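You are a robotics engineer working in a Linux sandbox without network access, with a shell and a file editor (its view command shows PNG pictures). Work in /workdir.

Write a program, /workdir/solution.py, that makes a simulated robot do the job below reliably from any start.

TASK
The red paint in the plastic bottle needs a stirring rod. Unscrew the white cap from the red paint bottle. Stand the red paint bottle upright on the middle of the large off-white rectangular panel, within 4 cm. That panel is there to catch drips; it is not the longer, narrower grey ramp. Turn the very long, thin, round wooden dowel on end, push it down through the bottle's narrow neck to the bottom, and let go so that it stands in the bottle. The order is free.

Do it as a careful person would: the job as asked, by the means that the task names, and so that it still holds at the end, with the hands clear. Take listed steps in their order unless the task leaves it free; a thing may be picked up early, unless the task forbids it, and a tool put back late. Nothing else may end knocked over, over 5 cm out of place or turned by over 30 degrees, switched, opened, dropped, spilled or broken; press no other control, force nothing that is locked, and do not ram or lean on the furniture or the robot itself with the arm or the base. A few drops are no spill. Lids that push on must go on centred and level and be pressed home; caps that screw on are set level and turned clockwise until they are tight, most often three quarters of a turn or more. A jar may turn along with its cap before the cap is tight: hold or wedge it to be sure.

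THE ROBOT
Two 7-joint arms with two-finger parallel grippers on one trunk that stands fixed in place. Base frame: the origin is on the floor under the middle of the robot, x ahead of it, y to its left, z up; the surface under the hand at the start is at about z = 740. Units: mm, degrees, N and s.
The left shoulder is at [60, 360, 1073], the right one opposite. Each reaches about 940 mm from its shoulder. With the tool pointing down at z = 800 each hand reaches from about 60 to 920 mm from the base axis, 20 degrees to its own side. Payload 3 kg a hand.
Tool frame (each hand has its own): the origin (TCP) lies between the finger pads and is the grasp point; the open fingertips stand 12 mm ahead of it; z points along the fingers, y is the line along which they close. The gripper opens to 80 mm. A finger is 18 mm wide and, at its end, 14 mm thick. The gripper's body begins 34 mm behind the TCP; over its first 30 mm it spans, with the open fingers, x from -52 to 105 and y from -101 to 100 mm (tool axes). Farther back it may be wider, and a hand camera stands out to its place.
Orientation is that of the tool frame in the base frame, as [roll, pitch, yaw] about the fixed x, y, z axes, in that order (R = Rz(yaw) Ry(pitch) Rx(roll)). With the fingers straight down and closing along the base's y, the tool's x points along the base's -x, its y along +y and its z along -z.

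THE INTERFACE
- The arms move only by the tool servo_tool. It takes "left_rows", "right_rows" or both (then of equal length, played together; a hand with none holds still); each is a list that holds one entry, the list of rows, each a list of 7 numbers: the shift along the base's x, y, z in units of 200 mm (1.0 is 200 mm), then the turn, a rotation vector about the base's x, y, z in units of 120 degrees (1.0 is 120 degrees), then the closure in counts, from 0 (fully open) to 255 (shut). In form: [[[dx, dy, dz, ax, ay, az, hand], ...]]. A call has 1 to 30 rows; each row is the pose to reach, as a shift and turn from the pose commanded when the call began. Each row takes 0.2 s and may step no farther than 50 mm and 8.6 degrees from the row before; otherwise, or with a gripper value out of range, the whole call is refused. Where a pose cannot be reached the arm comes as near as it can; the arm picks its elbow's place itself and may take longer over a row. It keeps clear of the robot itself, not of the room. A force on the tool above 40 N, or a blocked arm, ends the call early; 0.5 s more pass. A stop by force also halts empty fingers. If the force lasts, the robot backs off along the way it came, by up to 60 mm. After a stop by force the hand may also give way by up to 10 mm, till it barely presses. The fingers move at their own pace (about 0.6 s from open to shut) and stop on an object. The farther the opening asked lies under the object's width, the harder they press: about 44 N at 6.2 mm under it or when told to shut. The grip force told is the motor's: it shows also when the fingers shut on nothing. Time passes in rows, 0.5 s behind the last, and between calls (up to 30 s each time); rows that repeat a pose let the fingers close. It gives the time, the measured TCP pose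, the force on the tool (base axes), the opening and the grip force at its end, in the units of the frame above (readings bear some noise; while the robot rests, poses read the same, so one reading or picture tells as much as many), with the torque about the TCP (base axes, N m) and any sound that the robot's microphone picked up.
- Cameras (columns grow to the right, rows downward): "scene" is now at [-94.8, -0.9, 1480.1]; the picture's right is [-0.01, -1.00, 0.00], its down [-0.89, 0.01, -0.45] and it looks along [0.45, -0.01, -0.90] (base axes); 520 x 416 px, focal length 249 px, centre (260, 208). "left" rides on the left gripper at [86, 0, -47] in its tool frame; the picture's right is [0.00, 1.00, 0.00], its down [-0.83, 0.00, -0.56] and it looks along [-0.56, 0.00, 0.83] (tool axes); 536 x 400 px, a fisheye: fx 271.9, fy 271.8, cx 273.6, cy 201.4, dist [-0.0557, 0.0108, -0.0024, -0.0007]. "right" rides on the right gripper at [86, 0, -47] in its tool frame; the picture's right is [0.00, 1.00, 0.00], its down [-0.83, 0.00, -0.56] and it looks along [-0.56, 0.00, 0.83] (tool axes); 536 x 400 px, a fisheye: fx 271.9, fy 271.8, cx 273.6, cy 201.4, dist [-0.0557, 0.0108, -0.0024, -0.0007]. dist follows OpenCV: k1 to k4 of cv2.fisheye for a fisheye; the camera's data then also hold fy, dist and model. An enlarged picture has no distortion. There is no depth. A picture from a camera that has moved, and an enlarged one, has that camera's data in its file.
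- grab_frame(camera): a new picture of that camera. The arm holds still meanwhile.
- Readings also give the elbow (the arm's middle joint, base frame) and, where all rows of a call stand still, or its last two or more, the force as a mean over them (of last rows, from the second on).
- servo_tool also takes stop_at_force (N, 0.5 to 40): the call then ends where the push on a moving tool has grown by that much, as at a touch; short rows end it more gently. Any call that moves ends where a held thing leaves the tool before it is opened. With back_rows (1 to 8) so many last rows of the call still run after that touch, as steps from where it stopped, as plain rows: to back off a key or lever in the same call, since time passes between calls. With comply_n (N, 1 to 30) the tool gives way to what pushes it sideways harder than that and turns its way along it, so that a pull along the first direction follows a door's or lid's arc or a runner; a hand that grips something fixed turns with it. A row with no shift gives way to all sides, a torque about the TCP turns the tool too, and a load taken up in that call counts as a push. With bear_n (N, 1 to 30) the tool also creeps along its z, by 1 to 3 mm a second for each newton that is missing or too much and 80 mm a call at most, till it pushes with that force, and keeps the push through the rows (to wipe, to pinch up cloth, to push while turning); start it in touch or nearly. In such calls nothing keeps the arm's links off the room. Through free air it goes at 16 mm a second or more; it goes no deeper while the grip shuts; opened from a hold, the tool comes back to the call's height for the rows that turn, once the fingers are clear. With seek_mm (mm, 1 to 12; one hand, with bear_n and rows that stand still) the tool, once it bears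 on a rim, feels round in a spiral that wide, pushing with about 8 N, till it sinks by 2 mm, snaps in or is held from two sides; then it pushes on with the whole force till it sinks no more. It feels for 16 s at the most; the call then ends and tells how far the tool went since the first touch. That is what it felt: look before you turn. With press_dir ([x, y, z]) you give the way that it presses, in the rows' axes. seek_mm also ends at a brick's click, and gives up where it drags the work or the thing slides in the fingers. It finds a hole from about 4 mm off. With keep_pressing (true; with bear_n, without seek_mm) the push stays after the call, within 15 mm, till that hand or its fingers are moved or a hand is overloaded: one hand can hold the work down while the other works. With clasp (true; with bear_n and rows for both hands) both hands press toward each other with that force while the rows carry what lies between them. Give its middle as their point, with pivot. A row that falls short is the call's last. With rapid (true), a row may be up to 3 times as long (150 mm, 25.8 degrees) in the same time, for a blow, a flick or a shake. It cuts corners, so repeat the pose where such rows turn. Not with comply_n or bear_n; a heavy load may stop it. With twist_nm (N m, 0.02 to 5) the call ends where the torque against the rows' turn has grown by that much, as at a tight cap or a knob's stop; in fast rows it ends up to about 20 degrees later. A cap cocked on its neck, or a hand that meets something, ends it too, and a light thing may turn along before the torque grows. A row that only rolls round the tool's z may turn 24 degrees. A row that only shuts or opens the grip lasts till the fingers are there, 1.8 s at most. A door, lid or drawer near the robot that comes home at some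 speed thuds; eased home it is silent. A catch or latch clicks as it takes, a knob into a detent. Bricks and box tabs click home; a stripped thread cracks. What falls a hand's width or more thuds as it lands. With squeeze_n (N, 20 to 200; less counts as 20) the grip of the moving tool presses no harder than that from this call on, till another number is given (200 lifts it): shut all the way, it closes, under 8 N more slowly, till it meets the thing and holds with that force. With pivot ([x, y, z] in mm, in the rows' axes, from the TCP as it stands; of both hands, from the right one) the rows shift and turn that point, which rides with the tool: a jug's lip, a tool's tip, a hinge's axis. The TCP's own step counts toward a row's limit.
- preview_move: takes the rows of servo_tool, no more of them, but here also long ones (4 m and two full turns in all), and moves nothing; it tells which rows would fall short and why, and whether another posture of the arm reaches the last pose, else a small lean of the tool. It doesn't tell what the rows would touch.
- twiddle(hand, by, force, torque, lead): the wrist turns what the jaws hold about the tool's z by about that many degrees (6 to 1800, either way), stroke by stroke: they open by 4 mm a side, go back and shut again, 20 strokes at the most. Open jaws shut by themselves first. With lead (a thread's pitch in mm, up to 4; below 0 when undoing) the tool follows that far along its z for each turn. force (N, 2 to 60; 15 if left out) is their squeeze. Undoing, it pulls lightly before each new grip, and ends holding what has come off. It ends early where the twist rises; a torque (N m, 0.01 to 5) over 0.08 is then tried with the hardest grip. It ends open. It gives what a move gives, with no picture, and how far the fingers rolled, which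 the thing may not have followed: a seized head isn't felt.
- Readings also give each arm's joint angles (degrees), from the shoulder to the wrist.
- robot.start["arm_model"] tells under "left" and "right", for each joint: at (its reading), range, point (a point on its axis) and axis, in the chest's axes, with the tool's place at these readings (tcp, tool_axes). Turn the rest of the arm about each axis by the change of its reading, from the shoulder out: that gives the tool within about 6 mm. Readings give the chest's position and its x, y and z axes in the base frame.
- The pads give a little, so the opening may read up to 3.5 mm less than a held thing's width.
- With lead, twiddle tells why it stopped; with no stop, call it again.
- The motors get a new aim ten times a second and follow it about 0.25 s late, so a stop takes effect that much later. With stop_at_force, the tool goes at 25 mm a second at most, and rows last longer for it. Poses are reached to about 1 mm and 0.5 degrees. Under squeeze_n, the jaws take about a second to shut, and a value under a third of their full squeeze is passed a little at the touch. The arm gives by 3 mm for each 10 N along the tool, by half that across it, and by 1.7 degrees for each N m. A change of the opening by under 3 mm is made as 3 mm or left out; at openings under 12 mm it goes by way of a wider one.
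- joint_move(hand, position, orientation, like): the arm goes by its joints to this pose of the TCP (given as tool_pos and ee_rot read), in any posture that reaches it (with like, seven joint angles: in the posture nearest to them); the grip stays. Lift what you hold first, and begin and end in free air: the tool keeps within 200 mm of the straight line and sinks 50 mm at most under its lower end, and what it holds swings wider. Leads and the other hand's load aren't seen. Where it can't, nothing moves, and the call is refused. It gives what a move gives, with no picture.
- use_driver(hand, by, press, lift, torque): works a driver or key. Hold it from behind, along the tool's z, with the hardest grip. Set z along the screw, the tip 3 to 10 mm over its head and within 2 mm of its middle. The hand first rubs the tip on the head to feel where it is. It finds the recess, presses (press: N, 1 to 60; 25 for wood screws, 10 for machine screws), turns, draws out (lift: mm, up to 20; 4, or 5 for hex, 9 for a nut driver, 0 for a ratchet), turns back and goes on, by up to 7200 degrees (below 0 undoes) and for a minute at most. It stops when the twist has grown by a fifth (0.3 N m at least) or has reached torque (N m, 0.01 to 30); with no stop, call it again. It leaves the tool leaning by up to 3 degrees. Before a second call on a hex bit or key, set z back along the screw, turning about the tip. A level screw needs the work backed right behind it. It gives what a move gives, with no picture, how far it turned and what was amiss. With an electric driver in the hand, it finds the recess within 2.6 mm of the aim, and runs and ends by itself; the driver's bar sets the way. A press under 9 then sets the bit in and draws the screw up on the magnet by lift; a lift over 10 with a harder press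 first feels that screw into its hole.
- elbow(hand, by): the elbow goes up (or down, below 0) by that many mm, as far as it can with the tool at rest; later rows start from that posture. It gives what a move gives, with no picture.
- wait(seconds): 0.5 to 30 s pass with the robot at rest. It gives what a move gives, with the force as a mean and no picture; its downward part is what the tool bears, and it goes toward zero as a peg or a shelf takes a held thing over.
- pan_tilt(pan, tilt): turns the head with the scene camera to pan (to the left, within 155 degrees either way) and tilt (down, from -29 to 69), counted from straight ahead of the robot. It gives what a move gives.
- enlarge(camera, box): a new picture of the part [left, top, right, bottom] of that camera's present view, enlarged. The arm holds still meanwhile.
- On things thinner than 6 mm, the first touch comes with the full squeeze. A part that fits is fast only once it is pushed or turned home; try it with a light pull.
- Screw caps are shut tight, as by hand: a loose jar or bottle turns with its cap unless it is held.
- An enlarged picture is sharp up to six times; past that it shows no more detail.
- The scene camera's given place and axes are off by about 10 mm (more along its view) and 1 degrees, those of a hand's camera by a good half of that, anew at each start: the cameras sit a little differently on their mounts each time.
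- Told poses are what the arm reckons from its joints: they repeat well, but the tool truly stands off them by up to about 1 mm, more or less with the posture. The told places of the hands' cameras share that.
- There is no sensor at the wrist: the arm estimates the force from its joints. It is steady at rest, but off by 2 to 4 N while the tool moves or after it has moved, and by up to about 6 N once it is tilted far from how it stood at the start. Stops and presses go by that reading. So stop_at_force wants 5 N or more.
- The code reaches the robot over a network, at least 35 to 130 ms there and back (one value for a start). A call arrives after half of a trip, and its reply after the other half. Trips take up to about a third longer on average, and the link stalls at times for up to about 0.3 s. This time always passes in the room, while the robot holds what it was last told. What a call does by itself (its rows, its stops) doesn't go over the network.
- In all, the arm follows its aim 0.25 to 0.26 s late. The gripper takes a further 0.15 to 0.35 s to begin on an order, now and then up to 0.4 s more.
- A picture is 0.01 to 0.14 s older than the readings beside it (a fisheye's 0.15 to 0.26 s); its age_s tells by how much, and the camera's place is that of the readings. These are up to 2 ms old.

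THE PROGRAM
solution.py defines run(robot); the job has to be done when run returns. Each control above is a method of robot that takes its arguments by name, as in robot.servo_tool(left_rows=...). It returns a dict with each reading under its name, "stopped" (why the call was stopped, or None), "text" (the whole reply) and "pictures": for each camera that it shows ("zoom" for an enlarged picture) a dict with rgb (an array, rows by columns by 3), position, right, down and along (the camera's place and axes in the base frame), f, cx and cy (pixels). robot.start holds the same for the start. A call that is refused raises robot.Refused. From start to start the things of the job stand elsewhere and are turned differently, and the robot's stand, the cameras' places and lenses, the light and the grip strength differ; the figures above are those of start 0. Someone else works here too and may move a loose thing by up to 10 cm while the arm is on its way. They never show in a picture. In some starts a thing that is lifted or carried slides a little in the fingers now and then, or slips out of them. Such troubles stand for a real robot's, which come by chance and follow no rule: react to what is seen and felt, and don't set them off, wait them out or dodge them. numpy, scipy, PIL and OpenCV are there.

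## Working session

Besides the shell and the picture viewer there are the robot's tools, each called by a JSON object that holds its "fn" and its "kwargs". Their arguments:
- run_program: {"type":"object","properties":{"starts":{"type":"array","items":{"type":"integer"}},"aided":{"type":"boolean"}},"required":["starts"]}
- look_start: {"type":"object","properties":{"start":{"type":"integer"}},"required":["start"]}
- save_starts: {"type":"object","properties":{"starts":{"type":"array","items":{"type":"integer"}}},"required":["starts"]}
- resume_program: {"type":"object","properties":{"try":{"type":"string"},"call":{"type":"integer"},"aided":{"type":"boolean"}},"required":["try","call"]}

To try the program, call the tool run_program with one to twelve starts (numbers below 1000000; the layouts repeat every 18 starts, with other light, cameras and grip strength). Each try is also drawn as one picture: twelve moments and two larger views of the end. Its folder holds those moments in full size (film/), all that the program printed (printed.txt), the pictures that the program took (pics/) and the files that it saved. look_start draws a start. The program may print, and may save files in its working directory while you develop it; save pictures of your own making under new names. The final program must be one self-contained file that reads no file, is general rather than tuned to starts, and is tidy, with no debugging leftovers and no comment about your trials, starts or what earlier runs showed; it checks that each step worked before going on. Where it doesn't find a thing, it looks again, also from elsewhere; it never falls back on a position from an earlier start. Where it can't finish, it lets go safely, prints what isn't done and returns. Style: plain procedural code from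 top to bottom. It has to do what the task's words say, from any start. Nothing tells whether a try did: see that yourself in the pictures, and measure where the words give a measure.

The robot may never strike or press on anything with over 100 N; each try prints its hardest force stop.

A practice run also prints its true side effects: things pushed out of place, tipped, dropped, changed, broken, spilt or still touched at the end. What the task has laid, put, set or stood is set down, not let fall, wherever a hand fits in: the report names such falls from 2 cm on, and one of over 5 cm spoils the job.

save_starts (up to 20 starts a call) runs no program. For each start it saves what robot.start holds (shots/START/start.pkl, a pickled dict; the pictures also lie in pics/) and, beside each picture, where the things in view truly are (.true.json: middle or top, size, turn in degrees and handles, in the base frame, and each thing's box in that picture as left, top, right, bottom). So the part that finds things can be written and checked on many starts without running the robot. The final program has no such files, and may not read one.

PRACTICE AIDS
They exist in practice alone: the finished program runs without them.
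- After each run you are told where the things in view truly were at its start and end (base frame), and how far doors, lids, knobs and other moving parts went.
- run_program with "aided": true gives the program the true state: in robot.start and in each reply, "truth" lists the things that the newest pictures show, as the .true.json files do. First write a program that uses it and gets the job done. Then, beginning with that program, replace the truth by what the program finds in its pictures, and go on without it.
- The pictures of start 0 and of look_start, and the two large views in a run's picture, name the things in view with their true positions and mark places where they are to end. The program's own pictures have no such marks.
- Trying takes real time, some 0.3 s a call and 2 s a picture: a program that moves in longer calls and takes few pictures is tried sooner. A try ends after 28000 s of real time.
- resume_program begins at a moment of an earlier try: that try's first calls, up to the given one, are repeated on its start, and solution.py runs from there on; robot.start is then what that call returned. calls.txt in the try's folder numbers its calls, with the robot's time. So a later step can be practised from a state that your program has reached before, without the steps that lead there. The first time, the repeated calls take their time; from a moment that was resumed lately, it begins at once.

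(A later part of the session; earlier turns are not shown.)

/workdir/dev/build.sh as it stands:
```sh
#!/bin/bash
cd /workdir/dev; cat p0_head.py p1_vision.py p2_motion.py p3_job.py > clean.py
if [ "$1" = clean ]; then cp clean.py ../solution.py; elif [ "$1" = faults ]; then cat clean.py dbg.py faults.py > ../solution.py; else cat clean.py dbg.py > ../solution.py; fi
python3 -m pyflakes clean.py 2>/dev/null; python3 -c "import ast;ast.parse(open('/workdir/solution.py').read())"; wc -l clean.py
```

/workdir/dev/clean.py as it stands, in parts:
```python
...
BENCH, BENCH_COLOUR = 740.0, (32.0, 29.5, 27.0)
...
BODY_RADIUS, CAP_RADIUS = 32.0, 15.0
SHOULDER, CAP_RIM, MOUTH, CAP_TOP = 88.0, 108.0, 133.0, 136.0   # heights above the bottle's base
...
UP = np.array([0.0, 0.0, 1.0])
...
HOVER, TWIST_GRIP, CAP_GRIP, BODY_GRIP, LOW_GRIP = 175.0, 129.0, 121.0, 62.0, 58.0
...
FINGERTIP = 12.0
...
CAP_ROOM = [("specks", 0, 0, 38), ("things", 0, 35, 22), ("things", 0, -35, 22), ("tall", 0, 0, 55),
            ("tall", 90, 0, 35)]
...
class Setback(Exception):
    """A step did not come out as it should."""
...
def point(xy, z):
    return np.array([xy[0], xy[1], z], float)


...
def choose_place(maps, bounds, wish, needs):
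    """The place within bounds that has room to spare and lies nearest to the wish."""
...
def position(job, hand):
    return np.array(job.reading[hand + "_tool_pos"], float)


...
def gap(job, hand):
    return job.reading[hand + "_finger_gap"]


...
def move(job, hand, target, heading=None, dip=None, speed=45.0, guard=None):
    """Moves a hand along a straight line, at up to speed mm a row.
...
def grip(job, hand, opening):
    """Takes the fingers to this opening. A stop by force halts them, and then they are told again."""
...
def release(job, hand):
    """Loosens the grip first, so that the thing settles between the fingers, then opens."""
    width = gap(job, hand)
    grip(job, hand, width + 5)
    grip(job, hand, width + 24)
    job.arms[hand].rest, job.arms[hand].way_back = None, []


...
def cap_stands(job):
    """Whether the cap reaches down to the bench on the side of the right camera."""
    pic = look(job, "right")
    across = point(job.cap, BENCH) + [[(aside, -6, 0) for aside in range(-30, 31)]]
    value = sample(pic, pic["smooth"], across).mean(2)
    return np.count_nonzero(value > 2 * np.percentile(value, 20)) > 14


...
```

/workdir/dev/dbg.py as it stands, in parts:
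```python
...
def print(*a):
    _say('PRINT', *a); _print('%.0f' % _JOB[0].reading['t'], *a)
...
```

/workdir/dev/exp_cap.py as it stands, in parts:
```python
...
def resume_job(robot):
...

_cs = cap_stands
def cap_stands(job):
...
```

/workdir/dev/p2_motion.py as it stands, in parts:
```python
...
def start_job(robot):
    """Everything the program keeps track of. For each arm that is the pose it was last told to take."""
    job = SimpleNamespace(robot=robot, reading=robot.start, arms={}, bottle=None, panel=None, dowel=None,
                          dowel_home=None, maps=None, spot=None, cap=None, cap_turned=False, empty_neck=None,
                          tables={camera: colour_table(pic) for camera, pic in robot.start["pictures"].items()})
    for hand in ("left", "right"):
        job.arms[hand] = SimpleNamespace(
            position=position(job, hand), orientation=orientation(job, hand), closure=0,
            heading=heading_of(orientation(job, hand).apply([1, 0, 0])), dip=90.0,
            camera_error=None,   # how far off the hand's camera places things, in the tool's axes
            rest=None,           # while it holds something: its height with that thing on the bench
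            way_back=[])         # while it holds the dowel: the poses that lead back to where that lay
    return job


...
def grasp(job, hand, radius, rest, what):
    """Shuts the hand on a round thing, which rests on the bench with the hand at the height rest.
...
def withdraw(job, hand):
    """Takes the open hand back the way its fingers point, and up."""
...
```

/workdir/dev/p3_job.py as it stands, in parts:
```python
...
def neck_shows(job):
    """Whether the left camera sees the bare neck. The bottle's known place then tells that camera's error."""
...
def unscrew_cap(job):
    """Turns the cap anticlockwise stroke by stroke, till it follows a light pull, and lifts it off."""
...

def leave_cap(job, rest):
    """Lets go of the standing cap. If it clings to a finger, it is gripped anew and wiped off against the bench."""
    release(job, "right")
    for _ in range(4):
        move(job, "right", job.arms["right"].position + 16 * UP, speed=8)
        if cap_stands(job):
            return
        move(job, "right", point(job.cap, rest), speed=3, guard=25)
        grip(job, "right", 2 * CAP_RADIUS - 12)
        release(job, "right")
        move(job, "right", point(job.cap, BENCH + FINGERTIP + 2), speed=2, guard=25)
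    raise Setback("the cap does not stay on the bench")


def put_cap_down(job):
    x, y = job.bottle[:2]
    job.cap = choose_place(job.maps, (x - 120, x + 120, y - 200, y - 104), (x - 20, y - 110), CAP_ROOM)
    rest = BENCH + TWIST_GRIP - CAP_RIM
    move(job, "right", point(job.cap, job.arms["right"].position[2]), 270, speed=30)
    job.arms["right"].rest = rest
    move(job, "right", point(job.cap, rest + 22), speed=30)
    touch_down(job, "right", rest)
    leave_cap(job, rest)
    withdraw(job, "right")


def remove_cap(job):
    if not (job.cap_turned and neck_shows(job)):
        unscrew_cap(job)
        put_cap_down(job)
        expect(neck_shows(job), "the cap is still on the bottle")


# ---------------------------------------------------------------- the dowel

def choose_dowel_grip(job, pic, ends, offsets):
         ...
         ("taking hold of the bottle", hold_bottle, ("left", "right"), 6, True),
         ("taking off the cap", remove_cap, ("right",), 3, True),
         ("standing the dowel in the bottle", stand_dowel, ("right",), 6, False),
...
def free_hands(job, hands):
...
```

{"fn": "resume_program", "kwargs": {"try": "041_start10102", "call": 73, "aided": true}}

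```text
start 10102: the program ran to its end; ended at 334 s after 181 calls; force stops 0; side effects: paint red is still touched; paint red/cap is still touched; picture: runs/045_start10102/film.png
truly, at the start (base frame, mm): red paint bottle middle [567.0, -95.0, 806.0], turned 23.0 degrees; spare floor panel middle [435.0, 119.0, 744.0], turned -74.0 degrees; wooden dowel middle [450.0, -272.0, 742.0], turned -30.0 degrees; lid middle [567.0, -95.0, 862.0], turned 23.0 degrees; far cab door middle [549.0, -595.0, 899.0], turned to 0.0 degrees (shut 0.0, open 80.0); spare wheel middle [670.0, -295.0, 751.0], turned -90.0 degrees; near cab door middle [375.0, -595.0, 899.0], turned to 0.0 degrees (shut 0.0, open 80.0); green battery middle [680.0, -400.0, 750.0], turned -86.0 degrees; model timber middle [735.0, -188.0, 747.0], turned -85.0 degrees; model timber middle [750.0, -210.0, 747.0], turned -86.0 degrees; model truck middle [462.0, -807.0, 885.0], turned -90.0 degrees; model skip middle [680.0, -45.0, 763.0], turned 0.0 degrees; model pallet middle [775.0, -305.0, 745.0], turned -99.0 degrees
truly, at the end (base frame, mm): red paint bottle middle [497.0, -67.0, 806.0], turned 23.0 degrees; spare floor panel middle [435.0, 119.0, 744.0], turned -74.0 degrees; wooden dowel middle [450.0, -272.0, 742.0], turned -30.0 degrees; lid middle [443.0, -171.0, 764.0], turned -91.0 degrees; stray screw middle [632.0, -107.0, 742.0], turned -106.0 degrees; model skip middle [680.0, -45.0, 763.0], turned 0.0 degrees; stray screw middle [641.0, -231.0, 742.0], turned 20.0 degrees; spare wheel middle [670.0, -295.0, 751.0], turned -90.0 degrees; model timber middle [735.0, -188.0, 747.0], turned -85.0 degrees; model timber middle [760.0, -125.0, 747.0],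 turned -104.0 degrees; model timber middle [750.0, -210.0, 747.0], turned -86.0 degrees; cup of nuts middle [805.0, -35.0, 770.0], turned -90.0 degrees; yellow duster middle [773.0, 106.0, 740.0], its own corners [[673.0, 210.0, 741.0], [667.0, 12.0, 741.0], [866.0, 6.0, 742.0], [872.0, 203.0, 741.0]], 100% lying open; green battery middle [680.0, -400.0, 750.0], turned -86.0 degrees; model pallet middle [775.0, -305.0, 745.0], turned -99.0 degrees; blue model drum middle [895.0, -200.0, 771.0], turned -90.0 degrees
truly, parts that move: far cab door turns from 0 (shut) to 80 (open) degrees: 0 at the start, 0 to 0 on the way, 0 at the end; near cab door turns from 0 (shut) to 80 (open) degrees: 0 at the start, 0 to 0 on the way, 0 at the end
round 0
   stands False [ 433.1 -171.2  775.5] 52.5 [0.4, 1.0, 0.2] [([421.0, -172.0, 770.0], 1, -92.0)]
   stands True [ 432.8 -171.6  769.7] 52.8 [0.1, 0.6, 0.1] [([433.0, -172.0, 754.0], 0, -92.0)]
round 1
   stands True [ 433.2 -171.4  774.9] 52.8 [0.5, -0.8, -0.6] [([433.0, -171.0, 754.0], 0, -92.0)]
round 2
   stands False [ 433.3 -171.4  775.9] 52.5 [-0.1, 0.2, -0.2] [([445.0, -171.0, 771.0], 3, -92.0)]
   stands True [ 433.2 -171.3  769.6] 53.0 [1.1, 0.8, 0.3] [([445.0, -171.0, 765.0], 3, -92.0)]
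round 3
   stands False [ 433.2 -170.6  775.5] 52.8 [0.7, 0.0, 0.5] [([445.0, -171.0, 771.0], 3, -92.0)]
   stands True [ 432.9 -170.8  769.7] 53.0 [-0.1, 0.6, -0.8] [([445.0, -171.0, 764.0], 2, -91.0)]
round 4
   stands False [ 433.3 -170.8  776.3] 52.8 [0.5, 0.4, 0.0] [([445.0, -171.0, 771.0], 3, -92.0)]
   stands True [ 433.5 -171.   770. ] 52.8 [0.5, -0.2, -0.3] [([444.0, -171.0, 754.0], 0, -92.0)]
round 5
   stands True [ 433.7 -170.8  775.2] 52.8 [1.5, 0.8, -0.9] [([433.0, -171.0, 754.0], 0, -92.0)]
round 6
   stands True [ 432.6 -170.5  776.8] 52.8 [0.5, 0.9, -0.2] [([432.0, -171.0, 754.0], 0, -91.0)]
round 7
   stands True [ 433.7 -170.8  775.4] 52.8 [1.2, 0.6, 0.0] [([433.0, -171.0, 754.0], 0, -91.0)]
round 8
   stands False [ 433.3 -170.5  775.5] 52.5 [0.3, 1.1, -0.1] [([445.0, -171.0, 771.0], 3, -91.0)]
   stands True [ 432.6 -171.2  770. ] 53.0 [0.6, 0.3, -0.6] [([444.0, -171.0, 764.0], 3, -91.0)]
round 9
   stands False [ 433.3 -171.1  775.9] 52.8 [0.6, 0.7, -0.7] [([445.0, -171.0, 771.0], 3, -91.0)]
   stands True [ 432.  -170.7  770.1] 52.8 [0.5, 1.5, 0.1] [([444.0, -171.0, 765.0], 2, -91.0)]
   stands False [ 431.8 -170.8  774.9] 52.8 [0.3, 1.1, 0.5] [([443.0, -171.0, 770.0], 3, -91.0)]
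   stands True [ 431.9 -171.4  769.8] 52.8 [1.7, 1.0, -0.3] [([443.0, -171.0, 764.0], 2, -91.0)]
```

```bash
cd /workdir; python3 - <<'EOF'
s=open('dev/exp_cap.py').read()
s=s[:s.index('_cs = cap_stands')]+'''
def lid(job):
    r = job.robot.grab_frame(camera="right")
    return [(t["centre"], t.get("tilt"), t["yaw"]) for t in r["truth"] if t["name"] == "lid"][0]
def run(robot):
    job = resume_job(robot)
    arm = job.arms["right"]; arm.closure = 198; arm.camera_error = np.array([-6.8, 1.1, 7.8])
    job.cap = np.array([432.9, -171.0]); rest = 760.0; k = 0
    low = point(job.cap, BENCH + FINGERTIP + 2)
    for i in range(26):
        release(job, "right")
        move(job, "right", point(job.cap, rest + 16), speed=8)
        c, tilt, yaw = lid(job)
        if c[2] > 758:
            kind = k % 2; k += 1
            move(job, "right", point(job.cap, rest), speed=4)
            if kind == 0:
                grip(job, "right", 36); st = move(job, "right", low, speed=2, guard=30); f = job.reading["right_ft_force"]
                grip(job, "right", 60)
            else:
                st = move(job, "right", low, speed=2, guard=30); f = job.reading["right_ft_force"]
                move(job, "right", low, 295)
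            move(job, "right", point(job.cap, rest + 16), speed=8); move(job, "right", point(job.cap, rest + 16), 270)
            c2 = lid(job); print(i, "clung", c, yaw, "remedy", kind, st, f, "->", c2, cap_stands(job)); c, tilt, yaw = c2
            if tilt > 20: return
        else: print(i, "free", c, yaw)
        if c[2] < 758: job.cap = np.array(c[:2]); low = point(job.cap, low[2])
        h = 270 + (yaw + 92) if c[2] < 758 else 270
        move(job, "right", point(job.cap, rest + 16), h, speed=8)
        move(job, "right", point(job.cap, rest), speed=5); grip(job, "right", 18)
        move(job, "right", point(job.cap, rest + 6), 270, speed=5); move(job, "right", point(job.cap, rest), speed=2)
'''
open('dev/exp_cap.py','w').write(s)
EOF
cat dev/clean.py dev/exp_cap.py > solution.py
```

```text
(no output)
```

{"fn": "resume_program", "kwargs": {"try": "041_start10102", "call": 73, "aided": true}}

```text
start 10102: the program ran to its end; ended at 514 s after 322 calls; force stops 0; side effects: paint red is still touched; paint red/cap is still touched; picture: runs/046_start10102/film.png
truly, at the start (base frame, mm): red paint bottle middle [567.0, -95.0, 806.0], turned 23.0 degrees; spare floor panel middle [435.0, 119.0, 744.0], turned -74.0 degrees; wooden dowel middle [450.0, -272.0, 742.0], turned -30.0 degrees; lid middle [567.0, -95.0, 862.0], turned 23.0 degrees; far cab door middle [549.0, -595.0, 899.0], turned to 0.0 degrees (shut 0.0, open 80.0); spare wheel middle [670.0, -295.0, 751.0], turned -90.0 degrees; near cab door middle [375.0, -595.0, 899.0], turned to 0.0 degrees (shut 0.0, open 80.0); green battery middle [680.0, -400.0, 750.0], turned -86.0 degrees; model timber middle [735.0, -188.0, 747.0], turned -85.0 degrees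; model timber middle [750.0, -210.0, 747.0], turned -86.0 degrees; model truck middle [462.0, -807.0, 885.0], turned -90.0 degrees; model skip middle [680.0, -45.0, 763.0], turned 0.0 degrees; model pallet middle [775.0, -305.0, 745.0], turned -99.0 degrees
truly, at the end (base frame, mm): red paint bottle middle [497.0, -67.0, 806.0], turned 22.0 degrees; spare floor panel middle [435.0, 119.0, 744.0], turned -74.0 degrees; wooden dowel middle [450.0, -272.0, 742.0], turned -30.0 degrees; lid middle [408.0, -170.0, 755.0], turned -92.0 degrees; stray screw middle [632.0, -107.0, 742.0], turned -106.0 degrees; model skip middle [680.0, -45.0, 763.0], turned 0.0 degrees; stray screw middle [641.0, -231.0, 742.0], turned 20.0 degrees; model timber middle [735.0, -188.0, 747.0], turned -85.0 degrees; model timber middle [760.0, -125.0, 747.0], turned -104.0 degrees; spare wheel middle [670.0, -295.0, 751.0], turned -90.0 degrees; model timber middle [750.0, -210.0, 747.0], turned -86.0 degrees; cup of nuts middle [805.0, -35.0, 770.0], turned -90.0 degrees; yellow duster middle [773.0, 106.0, 740.0], its own corners [[673.0, 210.0, 741.0], [667.0, 12.0, 741.0], [866.0, 6.0, 742.0], [872.0, 203.0, 741.0]], 100% lying open; green battery middle [680.0, -400.0, 750.0], turned -86.0 degrees; model pallet middle [775.0, -305.0, 745.0], turned -99.0 degrees; blue model drum middle [895.0, -200.0, 771.0], turned -90.0 degrees
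truly, parts that move: far cab door turns from 0 (shut) to 80 (open) degrees: 0 at the start, 0 to 0 on the way, 0 at the end; near cab door turns from 0 (shut) to 80 (open) degrees: 0 at the start, 0 to 0 on the way, 0 at the end
0 clung [421.0, -172.0, 771.0] -92.0 remedy 0 False [0.9, -0.3, 0.6] -> ([430.0, -172.0, 754.0], 0, -90.0) True
1 free [431.0, -173.0, 754.0] -92.0
2 free [433.0, -173.0, 754.0] -92.0
3 clung [422.0, -173.0, 770.0] -92.0 remedy 1 False [-1.5, -1.2, 15.8] -> ([422.0, -172.0, 754.0], 0, -85.0) True
4 free [422.0, -173.0, 754.0] -92.0
5 free [421.0, -172.0, 754.0] -92.0
6 clung [433.0, -172.0, 771.0] -92.0 remedy 0 False [1.7, 0.4, -0.2] -> ([423.0, -173.0, 754.0], 0, -91.0) True
7 free [423.0, -172.0, 754.0] -92.0
8 clung [412.0, -172.0, 770.0] -92.0 remedy 1 False [-0.8, -2.5, 19.8] -> ([412.0, -172.0, 754.0], 0, -79.0) True
9 free [411.0, -171.0, 754.0] -92.0
10 free [413.0, -171.0, 754.0] -92.0
11 free [413.0, -172.0, 754.0] -92.0
12 free [413.0, -171.0, 754.0] -92.0
13 free [413.0, -171.0, 754.0] -92.0
14 free [411.0, -171.0, 754.0] -93.0
15 clung [400.0, -171.0, 770.0] -92.0 remedy 0 False [1.1, 0.8, 1.0] -> ([408.0, -170.0, 754.0], 0, -90.0) True
16 free [408.0, -171.0, 754.0] -91.0
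17 clung [397.0, -171.0, 771.0] -92.0 remedy 1 False [-0.9, -3.6, 20.3] -> ([396.0, -171.0, 771.0], 3, -92.0) False
18 clung [396.0, -171.0, 771.0] -92.0 remedy 0 False [-1.1, -2.7, 19.4] -> ([393.0, -171.0, 770.0], 3, -92.0) False
19 clung [397.0, -171.0, 771.0] -92.0 remedy 1 False [-2.1, -1.8, 20.6] -> ([396.0, -171.0, 771.0], 3, -92.0) False
20 clung [397.0, -171.0, 771.0] -92.0 remedy 0 False [-1.3, -3.2, 19.7] -> ([393.0, -171.0, 770.0], 3, -92.0) False
21 clung [396.0, -171.0, 771.0] -92.0 remedy 1 False [-1.1, -1.3, 20.5] -> ([396.0, -171.0, 770.0], 3, -92.0) False
22 clung [396.0, -171.0, 771.0] -92.0 remedy 0 False [-0.1, -1.7, 21.3] -> ([393.0, -171.0, 771.0], 3, -92.0) False
23 clung [396.0, -171.0, 771.0] -92.0 remedy 1 False [-1.0, -2.2, 17.6] -> ([397.0, -171.0, 772.0], 9, -92.0) False
24 clung [396.0, -171.0, 771.0] -92.0 remedy 0 False [-2.5, -0.7, 20.2] -> ([393.0, -171.0, 771.0], 3, -92.0) False
25 clung [396.0, -171.0, 771.0] -92.0 remedy 1 False [0.1, -0.9, 16.8] -> ([396.0, -170.0, 771.0], 3, -92.0) False
```

```bash
cd /workdir; wc -l runs/046_start10102/calls.txt; tail -22 runs/046_start10102/calls.txt | tr '\n' ';'; python3 - <<'EOF'
s=open('dev/exp_cap.py').read()
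s=s[:s.index('def run(robot):')]+'''
def run(robot):
    job = resume_job(robot)
    arm = job.arms["right"]; arm.closure = 198; arm.camera_error = np.array([-6.8, 1.1, 7.8])
    job.cap = arm.position[:2].copy(); rest = 760.0; k = 0
    print(arm.position, gap(job, "right"), arm.heading)
    for i in range(22):
        release(job, "right")
        move(job, "right", point(job.cap, rest + 16), speed=8)
        c, tilt, yaw = lid(job)
        if c[2] > 758:
            move(job, "right", point(job.cap, rest + 8), dip=70)
            st = move(job, "right", point(job.cap, BENCH + 16), speed=2, guard=30); f = job.reading["right_ft_force"]
            move(job, "right", point(job.cap, rest + 16), dip=90, speed=8)
            c2 = lid(job); print(i, "clung", c, yaw, st, f, "->", c2, cap_stands(job)); c, tilt, yaw = c2
            if tilt > 30: return
        else: print(i, "free", c, yaw)
        if c[2] < 758: job.cap = np.array(c[:2])
        h = 270 + (yaw + 92) if c[2] < 758 else 270
        move(job, "right", point(job.cap, rest + 16), h, speed=8)
        move(job, "right", point(job.cap, rest), speed=5); grip(job, "right", 18)
        move(job, "right", point(job.cap, rest + 6), 270, speed=5); move(job, "right", point(job.cap, rest), speed=2)
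'''
open('dev/exp_cap.py','w').write(s)
EOF
cat dev/clean.py dev/exp_cap.py > solution.py
```

```text
395 runs/046_start10102/calls.txt
374 488.1 s servo_tool;375 488.3 s grab_frame;376 488.4 s grab_frame;377 490.2 s servo_tool;378 492.0 s servo_tool;379 493.0 s servo_tool;380 494.6 s servo_tool;381 496.0 s servo_tool;382 497.6 s servo_tool;383 499.1 s servo_tool;384 499.2 s grab_frame;385 501.2 s servo_tool;386 502.4 s servo_tool;387 504.2 s servo_tool;388 505.9 s servo_tool;389 507.7 s servo_tool;390 507.8 s grab_frame;391 507.9 s grab_frame;392 509.8 s servo_tool;393 511.0 s servo_tool;394 512.0 s servo_tool;395 513.7 s servo_tool;
```

{"fn": "resume_program", "kwargs": {"try": "046_start10102", "call": 395, "aided": true}}

```text
start 10102: the program ran to its end; ended at 811 s after 258 calls; force stops 0; side effects: paint red is still touched; paint red/cap is still touched; picture: runs/047_start10102/film.png
truly, at the start (base frame, mm): red paint bottle middle [567.0, -95.0, 806.0], turned 23.0 degrees; spare floor panel middle [435.0, 119.0, 744.0], turned -74.0 degrees; wooden dowel middle [450.0, -272.0, 742.0], turned -30.0 degrees; lid middle [567.0, -95.0, 862.0], turned 23.0 degrees; far cab door middle [549.0, -595.0, 899.0], turned to 0.0 degrees (shut 0.0, open 80.0); spare wheel middle [670.0, -295.0, 751.0], turned -90.0 degrees; near cab door middle [375.0, -595.0, 899.0], turned to 0.0 degrees (shut 0.0, open 80.0); green battery middle [680.0, -400.0, 750.0], turned -86.0 degrees; model timber middle [735.0, -188.0, 747.0], turned -85.0 degrees; model timber middle [750.0, -210.0, 747.0], turned -86.0 degrees; model truck middle [462.0, -807.0, 885.0], turned -90.0 degrees; model skip middle [680.0, -45.0, 763.0], turned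 0.0 degrees; model pallet middle [775.0, -305.0, 745.0], turned -99.0 degrees
truly, at the end (base frame, mm): red paint bottle middle [497.0, -67.0, 806.0], turned 22.0 degrees; spare floor panel middle [435.0, 119.0, 744.0], turned -74.0 degrees; wooden dowel middle [450.0, -272.0, 742.0], turned -30.0 degrees; lid middle [424.0, -195.0, 755.0], turned -93.0 degrees; stray screw middle [632.0, -107.0, 742.0], turned -106.0 degrees; model skip middle [680.0, -45.0, 763.0], turned 0.0 degrees; stray screw middle [641.0, -231.0, 742.0], turned 20.0 degrees; spare wheel middle [670.0, -295.0, 751.0], turned -90.0 degrees; model timber middle [735.0, -188.0, 747.0], turned -85.0 degrees; model timber middle [760.0, -125.0, 747.0], turned -104.0 degrees; model timber middle [750.0, -210.0, 747.0], turned -86.0 degrees; cup of nuts middle [805.0, -35.0, 770.0], turned -90.0 degrees; green battery middle [680.0, -400.0, 750.0], turned -86.0 degrees; yellow duster middle [773.0, 106.0, 740.0], its own corners [[673.0, 210.0, 741.0], [667.0, 12.0, 741.0], [866.0, 6.0, 742.0], [872.0, 203.0, 741.0]], 100% lying open; model pallet middle [775.0, -305.0, 745.0], turned -99.0 degrees; blue model drum middle [895.0, -200.0, 771.0], turned -90.0 degrees
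truly, parts that move: far cab door turns from 0 (shut) to 80 (open) degrees: 0 at the start, 0 to 0 on the way, 0 at the end; near cab door turns from 0 (shut) to 80 (open) degrees: 0 at the start, 0 to 0 on the way, 0 at the end
[ 407.9 -171.1  760.3] 28.6 270.09999999999997
0 free [410.0, -180.0, 754.0] -88.0
1 free [412.0, -180.0, 754.0] -92.0
2 free [412.0, -180.0, 754.0] -91.0
3 free [412.0, -180.0, 754.0] -92.0
4 free [411.0, -180.0, 754.0] -90.0
5 free [413.0, -180.0, 754.0] -92.0
6 free [414.0, -180.0, 754.0] -91.0
7 clung [426.0, -180.0, 770.0] -92.0 False [1.0, 1.1, -0.4] -> ([424.0, -194.0, 754.0], 0, -96.0) True
8 clung [413.0, -194.0, 771.0] -91.0 False [-8.1, -2.3, 18.4] -> ([413.0, -195.0, 771.0], 3, -91.0) False
9 clung [413.0, -194.0, 770.0] -91.0 False [-9.1, -4.0, 18.0] -> ([413.0, -195.0, 770.0], 3, -92.0) False
10 clung [412.0, -195.0, 771.0] -92.0 False [-9.1, -4.1, 19.2] -> ([412.0, -194.0, 771.0], 3, -92.0) False
11 clung [412.0, -195.0, 771.0] -92.0 False [-8.6, -2.1, 17.9] -> ([413.0, -195.0, 771.0], 3, -92.0) False
12 clung [412.0, -195.0, 770.0] -92.0 False [-8.2, -1.7, 17.9] -> ([413.0, -195.0, 771.0], 3, -92.0) False
13 clung [412.0, -194.0, 770.0] -92.0 False [-8.0, -3.8, 17.2] -> ([413.0, -195.0, 770.0], 3, -92.0) False
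14 clung [413.0, -195.0, 771.0] -92.0 False [-8.0, -4.0, 17.4] -> ([413.0, -195.0, 770.0], 3, -92.0) False
15 clung [412.0, -195.0, 770.0] -92.0 False [-8.0, -3.5, 19.1] -> ([413.0, -195.0, 770.0], 3, -92.0) False
16 clung [412.0, -195.0, 771.0] -92.0 False [-7.9, -3.2, 17.8] -> ([413.0, -195.0, 771.0], 3, -93.0) False
17 clung [413.0, -195.0, 771.0] -92.0 False [-8.8, -2.9, 17.5] -> ([413.0, -195.0, 771.0], 3, -92.0) False
18 clung [413.0, -195.0, 770.0] -92.0 False [-8.0, -3.0, 18.2] -> ([413.0, -195.0, 770.0], 3, -93.0) False
19 clung [412.0, -195.0, 770.0] -93.0 False [-7.1, -3.2, 17.5] -> ([413.0, -195.0, 770.0], 3, -92.0) False
20 clung [412.0, -195.0, 771.0] -92.0 False [-7.7, -3.0, 16.1] -> ([413.0, -195.0, 771.0], 3, -93.0) False
21 clung [413.0, -195.0, 770.0] -93.0 False [-8.1, -3.5, 16.5] -> ([413.0, -195.0, 771.0], 3, -93.0) False
```

```bash
cd /workdir; python3 - <<'EOF'
s=open('dev/exp_cap.py').read()
s=s[:s.index('def run(robot):')]+'''
def run(robot):
    job = resume_job(robot)
    arm = job.arms["right"]; arm.closure = 198; arm.camera_error = np.array([-6.8, 1.1, 7.8])
    job.cap = np.array([432.9, -171.0]); rest = 760.0; k = 0
    out = []
    for i in range(45):
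        held = (gap(job, "right"), job.reading["right_grasp_force"])
        release(job, "right")
        move(job, "right", point(job.cap, rest + 16), speed=8)
        c, tilt, yaw = lid(job)
        out.append("%d %s%s %d" % (i, "CLUNG" if c[2] > 758 else "", held, yaw))
        if c[2] > 758:
            move(job, "right", point(job.cap, rest), speed=4)
            grip(job, "right", 36); grip(job, "right", 60)
            move(job, "right", point(job.cap, rest + 16), speed=8)
            c, tilt, yaw = lid(job); out.append("-> %s" % c[2])
            if c[2] > 758: break
        job.cap = np.array(c[:2])
        move(job, "right", point(job.cap, rest), 270 + (yaw + 92), speed=5); grip(job, "right", 27)
        move(job, "right", point(job.cap, rest + 6), 270, speed=5); move(job, "right", point(job.cap, rest), speed=2)
    print("; ".join(out))
'''
open('dev/exp_cap.py','w').write(s)
EOF
cat dev/clean.py dev/exp_cap.py > solution.py; for f in runs/0{2,4}*/trace.txt; do grep -B1 "< put_cap_down" $f | head -1 | grep -o "gap [0-9.]* G[0-9]*"; done | sort | uniq -c | awk '{printf "%s:%s/%s ", $1,$3,$4}'
```

```text
1:28.6/G26 1:28.6/G27 1:28.7/G36 1:28.8/G25 1:28.8/G31 2:28.8/G35 1:28.8/G40 2:28.8/G41 1:28.8/G42 1:28.9/G28 1:28.9/G29 1:28.9/G30 1:28.9/G33 1:28.9/G34 1:28.9/G35 1:28.9/G40 1:29.0/G28 1:29.0/G31 2:29.0/G34 1:29.0/G43 1:29.1/G29 1:29.1/G30 1:29.2/G29 1:29.2/G30 1:29.3/G29 
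```

{"fn": "resume_program", "kwargs": {"try": "041_start10102", "call": 73, "aided": true}}

```text
start 10102: the program ran to its end; ended at 146 s after 22 calls; force stops 0; side effects: paint red is still touched; paint red/cap is still touched; picture: runs/048_start10102/film.png
truly, at the start (base frame, mm): red paint bottle middle [567.0, -95.0, 806.0], turned 23.0 degrees; spare floor panel middle [435.0, 119.0, 744.0], turned -74.0 degrees; wooden dowel middle [450.0, -272.0, 742.0], turned -30.0 degrees; lid middle [567.0, -95.0, 862.0], turned 23.0 degrees; far cab door middle [549.0, -595.0, 899.0], turned to 0.0 degrees (shut 0.0, open 80.0); spare wheel middle [670.0, -295.0, 751.0], turned -90.0 degrees; near cab door middle [375.0, -595.0, 899.0], turned to 0.0 degrees (shut 0.0, open 80.0); green battery middle [680.0, -400.0, 750.0], turned -86.0 degrees; model timber middle [735.0, -188.0, 747.0], turned -85.0 degrees; model timber middle [750.0, -210.0, 747.0], turned -86.0 degrees; model truck middle [462.0, -807.0, 885.0], turned -90.0 degrees; model skip middle [680.0, -45.0, 763.0], turned 0.0 degrees; model pallet middle [775.0, -305.0, 745.0], turned -99.0 degrees
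truly, at the end (base frame, mm): red paint bottle middle [497.0, -67.0, 806.0], turned 23.0 degrees; spare floor panel middle [435.0, 119.0, 744.0], turned -74.0 degrees; wooden dowel middle [450.0, -272.0, 742.0], turned -30.0 degrees; lid middle [445.0, -173.0, 770.0], turned -91.0 degrees; stray screw middle [632.0, -107.0, 742.0], turned -106.0 degrees; model skip middle [680.0, -45.0, 763.0], turned 0.0 degrees; stray screw middle [641.0, -231.0, 742.0], turned 20.0 degrees; spare wheel middle [670.0, -295.0, 751.0], turned -90.0 degrees; model timber middle [735.0, -188.0, 747.0], turned -85.0 degrees; model timber middle [760.0, -125.0, 747.0], turned -104.0 degrees; model timber middle [750.0, -210.0, 747.0], turned -86.0 degrees; cup of nuts middle [805.0, -35.0, 770.0], turned -90.0 degrees; yellow duster middle [773.0, 106.0, 740.0], its own corners [[673.0, 210.0, 741.0], [667.0, 12.0, 741.0], [866.0, 6.0, 742.0], [872.0, 203.0, 741.0]], 100% lying open; green battery middle [680.0, -400.0, 750.0], turned -86.0 degrees; model pallet middle [775.0, -305.0, 745.0], turned -99.0 degrees; blue model drum middle [895.0, -200.0, 771.0], turned -90.0 degrees
truly, parts that move: far cab door turns from 0 (shut) to 80 (open) degrees: 0 at the start, 0 to 0 on the way, 0 at the end; near cab door turns from 0 (shut) to 80 (open) degrees: 0 at the start, 0 to 0 on the way, 0 at the end
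0 CLUNG(28.6, 27.7) -92; -> 754.0; 1 CLUNG(28.6, 18.4) -92; -> 770.0
```

```bash
cd /workdir; python3 - <<'EOF'
p='dev/p3_job.py'; s=open(p).read()
a=s.index('def leave_cap(job, rest):'); b=s.index('def remove_cap(job):')
s=s[:a]+'''def put_cap_down(job):
    """Stands the cap on the bench. If it clings to a finger, its way leads back to the neck, which strips it off."""
    arm = job.arms["right"]
    x, y = job.bottle[:2]
    job.cap = choose_place(job.maps, (x - 120, x + 120, y - 200, y - 104), (x - 20, y - 110), CAP_ROOM)
    over_neck, over_bench = (arm.position, arm.heading, 90), (point(job.cap, arm.position[2]), 270, 90)
    move(job, "right", *over_bench, speed=30)
    arm.rest = BENCH + TWIST_GRIP - CAP_RIM
    move(job, "right", point(job.cap, arm.rest + 22), speed=30)
    touch_down(job, "right", arm.rest)
    release(job, "right")
    move(job, "right", arm.position + 16 * UP, speed=8)
    if not cap_stands(job):
        move(job, "right", arm.position - 15 * UP, speed=4, guard=10)
        grasp(job, "right", CAP_RADIUS, job.bottle[2] + TWIST_GRIP + 3, "cap")
        arm.way_back = [over_neck, over_bench]
        raise Setback("the cap clings to a finger")
    withdraw(job, "right")


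'''+s[b:]
open(p,'w').write(s)
p='dev/p2_motion.py'; s=open(p).read()
s=s.replace("# while it holds the dowel: the poses that lead back to where that lay","# while it holds something: the poses that lead back to where that was")
open(p,'w').write(s)
s=open('dev/exp_cap.py').read()
s=s[:s.index('def run(robot):')]+'''
def things(job):
    r = job.robot.grab_frame(camera="right")
    return [(t["name"][-6:], t["centre"], t.get("tilt"), t["yaw"]) for t in r["truth"] if t["name"] in ("lid", "red paint bottle")]
_td = touch_down
def touch_down(job, hand, *a, **k):
    r = _td(job, hand, *a, **k); print("  touch %.1f" % r, gap(job, hand), job.reading["right_ft_force"]); return r
_rel = release
def release(job, hand):
    _rel(job, hand); print("  released", job.reading["right_ft_force"], things(job))
def run(robot):
    job = resume_job(robot)
    arm = job.arms["right"]; arm.closure = 198; arm.camera_error = np.array([-6.8, 1.1, 7.8])
    arm.heading = 305.0; job.bottle = np.array([497.9, -66.0, 740.0]); job.cap_turned = True
    job.arms["left"].camera_error = None
    globals()["choose_place"] = lambda *a: np.array([432.9, -171.0])
    for i in range(8):
        try:
            put_cap_down(job); print(i, "stands")
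            c = [t for t in things(job) if t[0] == "lid"][0]
            move(job, "right", point(c[1], 790), 270 + (c[3] + 92 + 15) % 30 - 15); move(job, "right", point(c[1], 760), speed=6); grip(job, "right", 18)
            move(job, "right", point(job.cap, 910), 270); move(job, "right", point(job.bottle, 910), 305)
        except Setback as e:
            print(i, e); free_hands(job, ("right",)); print("  neck shows", neck_shows(job), things(job))
            unscrew_cap(job)
'''
open('dev/exp_cap.py','w').write(s)
EOF
dev/build.sh clean; cat dev/clean.py dev/exp_cap.py > solution.py
```

```text
1068 clean.py
```

{"fn": "resume_program", "kwargs": {"try": "041_start10102", "call": 67, "aided": true}}

```text
start 10102: the program ran to its end; ended at 442 s after 202 calls; force stops 0; side effects: paint red is still touched; paint red/cap is still touched; picture: runs/049_start10102/film.png
truly, at the start (base frame, mm): red paint bottle middle [567.0, -95.0, 806.0], turned 23.0 degrees; spare floor panel middle [435.0, 119.0, 744.0], turned -74.0 degrees; wooden dowel middle [450.0, -272.0, 742.0], turned -30.0 degrees; lid middle [567.0, -95.0, 862.0], turned 23.0 degrees; far cab door middle [549.0, -595.0, 899.0], turned to 0.0 degrees (shut 0.0, open 80.0); spare wheel middle [670.0, -295.0, 751.0], turned -90.0 degrees; near cab door middle [375.0, -595.0, 899.0], turned to 0.0 degrees (shut 0.0, open 80.0); green battery middle [680.0, -400.0, 750.0], turned -86.0 degrees; model timber middle [735.0, -188.0, 747.0], turned -85.0 degrees; model timber middle [750.0, -210.0, 747.0], turned -86.0 degrees; model truck middle [462.0, -807.0, 885.0], turned -90.0 degrees; model skip middle [680.0, -45.0, 763.0], turned 0.0 degrees; model pallet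 middle [775.0, -305.0, 745.0], turned -99.0 degrees
truly, at the end (base frame, mm): red paint bottle middle [497.0, -66.0, 807.0], turned 24.0 degrees; spare floor panel middle [435.0, 119.0, 744.0], turned -74.0 degrees; wooden dowel middle [450.0, -272.0, 742.0], turned -30.0 degrees; lid middle [498.0, -67.0, 903.0], turned -54.0 degrees; stray screw middle [632.0, -107.0, 742.0], turned -106.0 degrees; model skip middle [680.0, -45.0, 763.0], turned 0.0 degrees; stray screw middle [641.0, -231.0, 742.0], turned 20.0 degrees; model timber middle [735.0, -188.0, 747.0], turned -85.0 degrees; model timber middle [760.0, -125.0, 747.0], turned -104.0 degrees; spare wheel middle [670.0, -295.0, 751.0], turned -90.0 degrees; model timber middle [750.0, -210.0, 747.0], turned -86.0 degrees; cup of nuts middle [805.0, -35.0, 770.0], turned -90.0 degrees; yellow duster middle [773.0, 106.0, 740.0], its own corners [[673.0, 210.0, 741.0], [667.0, 12.0, 741.0], [866.0, 6.0, 742.0], [872.0, 203.0, 741.0]], 100% lying open; model pallet middle [775.0, -305.0, 745.0], turned -99.0 degrees; green battery middle [680.0, -400.0, 750.0], turned -86.0 degrees; paint brush middle [764.0, 241.0, 745.0], turned 5.0 degrees
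truly, parts that move: far cab door turns from 0 (shut) to 80 (open) degrees: 0 at the start, 0 to 0 on the way, 0 at the end; near cab door turns from 0 (shut) to 80 (open) degrees: 0 at the start, 0 to 0 on the way, 0 at the end
  touch -1.0 28.6 [0.1, 0.0, 1.0]
  released [0.1, 0.2, 0.8] [('bottle', [497.0, -67.0, 806.0], 0, 23.0), ('lid', [421.0, -172.0, 754.0], 2, -92.0)]
0 the cap clings to a finger
  touch 0.3 28.9 [0.0, 1.0, 0.8]
  released [0.3, 0.7, 0.0] [('bottle', [497.0, -67.0, 807.0], 0, 22.0), ('lid', [497.0, -67.0, 866.0], 0, -57.0)]
  neck shows False [('bottle', [497.0, -66.0, 807.0], 0, 22.0), ('lid', [497.0, -66.0, 866.0], 0, -57.0)]
  touch -1.5 28.6 [1.0, 0.1, 1.6]
  released [1.3, 0.1, 1.1] [('bottle', [497.0, -66.0, 806.0], 0, 23.0), ('lid', [433.0, -171.0, 754.0], 0, -89.0)]
1 stands
  touch -1.6 28.6 [0.8, 1.6, 1.4]
  released [1.3, 1.7, 0.3] [('bottle', [497.0, -66.0, 807.0], 0, 23.0), ('lid', [435.0, -171.0, 754.0], 0, -92.0)]
2 stands
  touch -1.1 28.6 [0.1, 0.5, 0.9]
  released [0.3, 0.7, 0.2] [('bottle', [497.0, -66.0, 807.0], 0, 23.0), ('lid', [422.0, -171.0, 754.0], 1, -91.0)]
3 the cap clings to a finger
  touch -0.4 28.6 [0.5, -0.1, 1.3]
  released [0.4, 0.2, 0.3] [('bottle', [497.0, -66.0, 808.0], 3, 22.0), ('lid', [497.0, -69.0, 867.0], 3, -57.0)]
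  neck shows False [('bottle', [497.0, -66.0, 808.0], 3, 22.0), ('lid', [496.0, -69.0, 867.0], 3, -57.0)]
  touch -3.6 28.6 [1.4, 0.3, 0.0]
  released [1.3, 0.6, -0.3] [('bottle', [497.0, -66.0, 807.0], 1, 23.0), ('lid', [433.0, -172.0, 754.0], 0, -90.0)]
4 stands
  touch -1.1 28.6 [0.4, 0.5, 0.9]
  released [0.6, 0.5, 0.0] [('bottle', [497.0, -66.0, 807.0], 1, 23.0), ('lid', [421.0, -171.0, 755.0], 3, -91.0)]
5 the cap clings to a finger
  touch -0.5 28.6 [-1.0, 0.3, 1.7]
  released [9.6, 2.7, -1.5] [('bottle', [494.0, -69.0, 808.0], 4, 22.0), ('lid', [492.0, -73.0, 867.0], 4, -58.0)]
  neck shows False [('bottle', [497.0, -67.0, 808.0], 3, 22.0), ('lid', [496.0, -69.0, 866.0], 3, -57.0)]
  touch -1.8 28.9 [-0.8, 0.2, 1.5]
  released [-0.5, 0.5, 0.5] [('bottle', [497.0, -67.0, 807.0], 1, 23.0), ('lid', [433.0, -171.0, 754.0], 0, -87.0)]
6 stands
  touch -1.2 28.6 [0.1, 0.5, 0.9]
  released [0.3, 0.6, 0.6] [('bottle', [497.0, -67.0, 807.0], 1, 23.0), ('lid', [421.0, -171.0, 754.0], 2, -92.0)]
7 the cap clings to a finger
  touch 0.6 28.9 [-1.0, -1.5, 0.8]
  released [-0.4, 0.2, 0.8] [('bottle', [497.0, -66.0, 807.0], 0, 23.0), ('lid', [497.0, -66.0, 866.0], 0, -57.0)]
  neck shows False [('bottle', [497.0, -66.0, 807.0], 0, 23.0), ('lid', [497.0, -66.0, 866.0], 0, -57.0)]
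```

```bash
cd /workdir; sed -i 's/("taking off the cap", remove_cap, ("right",), 3, True)/("taking off the cap", remove_cap, ("right",), 5, True)/' dev/p3_job.py; dev/build.sh clean; cp solution.py dev/final_v6.py; awk 'length>120' solution.py | wc -l
cat > dev/score.py <<'EOF'
import sys,glob
for d in sorted(glob.glob('/workdir/runs/%s_*'%sys.argv[1])): print(d.split('_')[-1], open(d+'/printed.txt').read().strip().replace('\n',' | '))
EOF
```

```text
1068 clean.py
0
```

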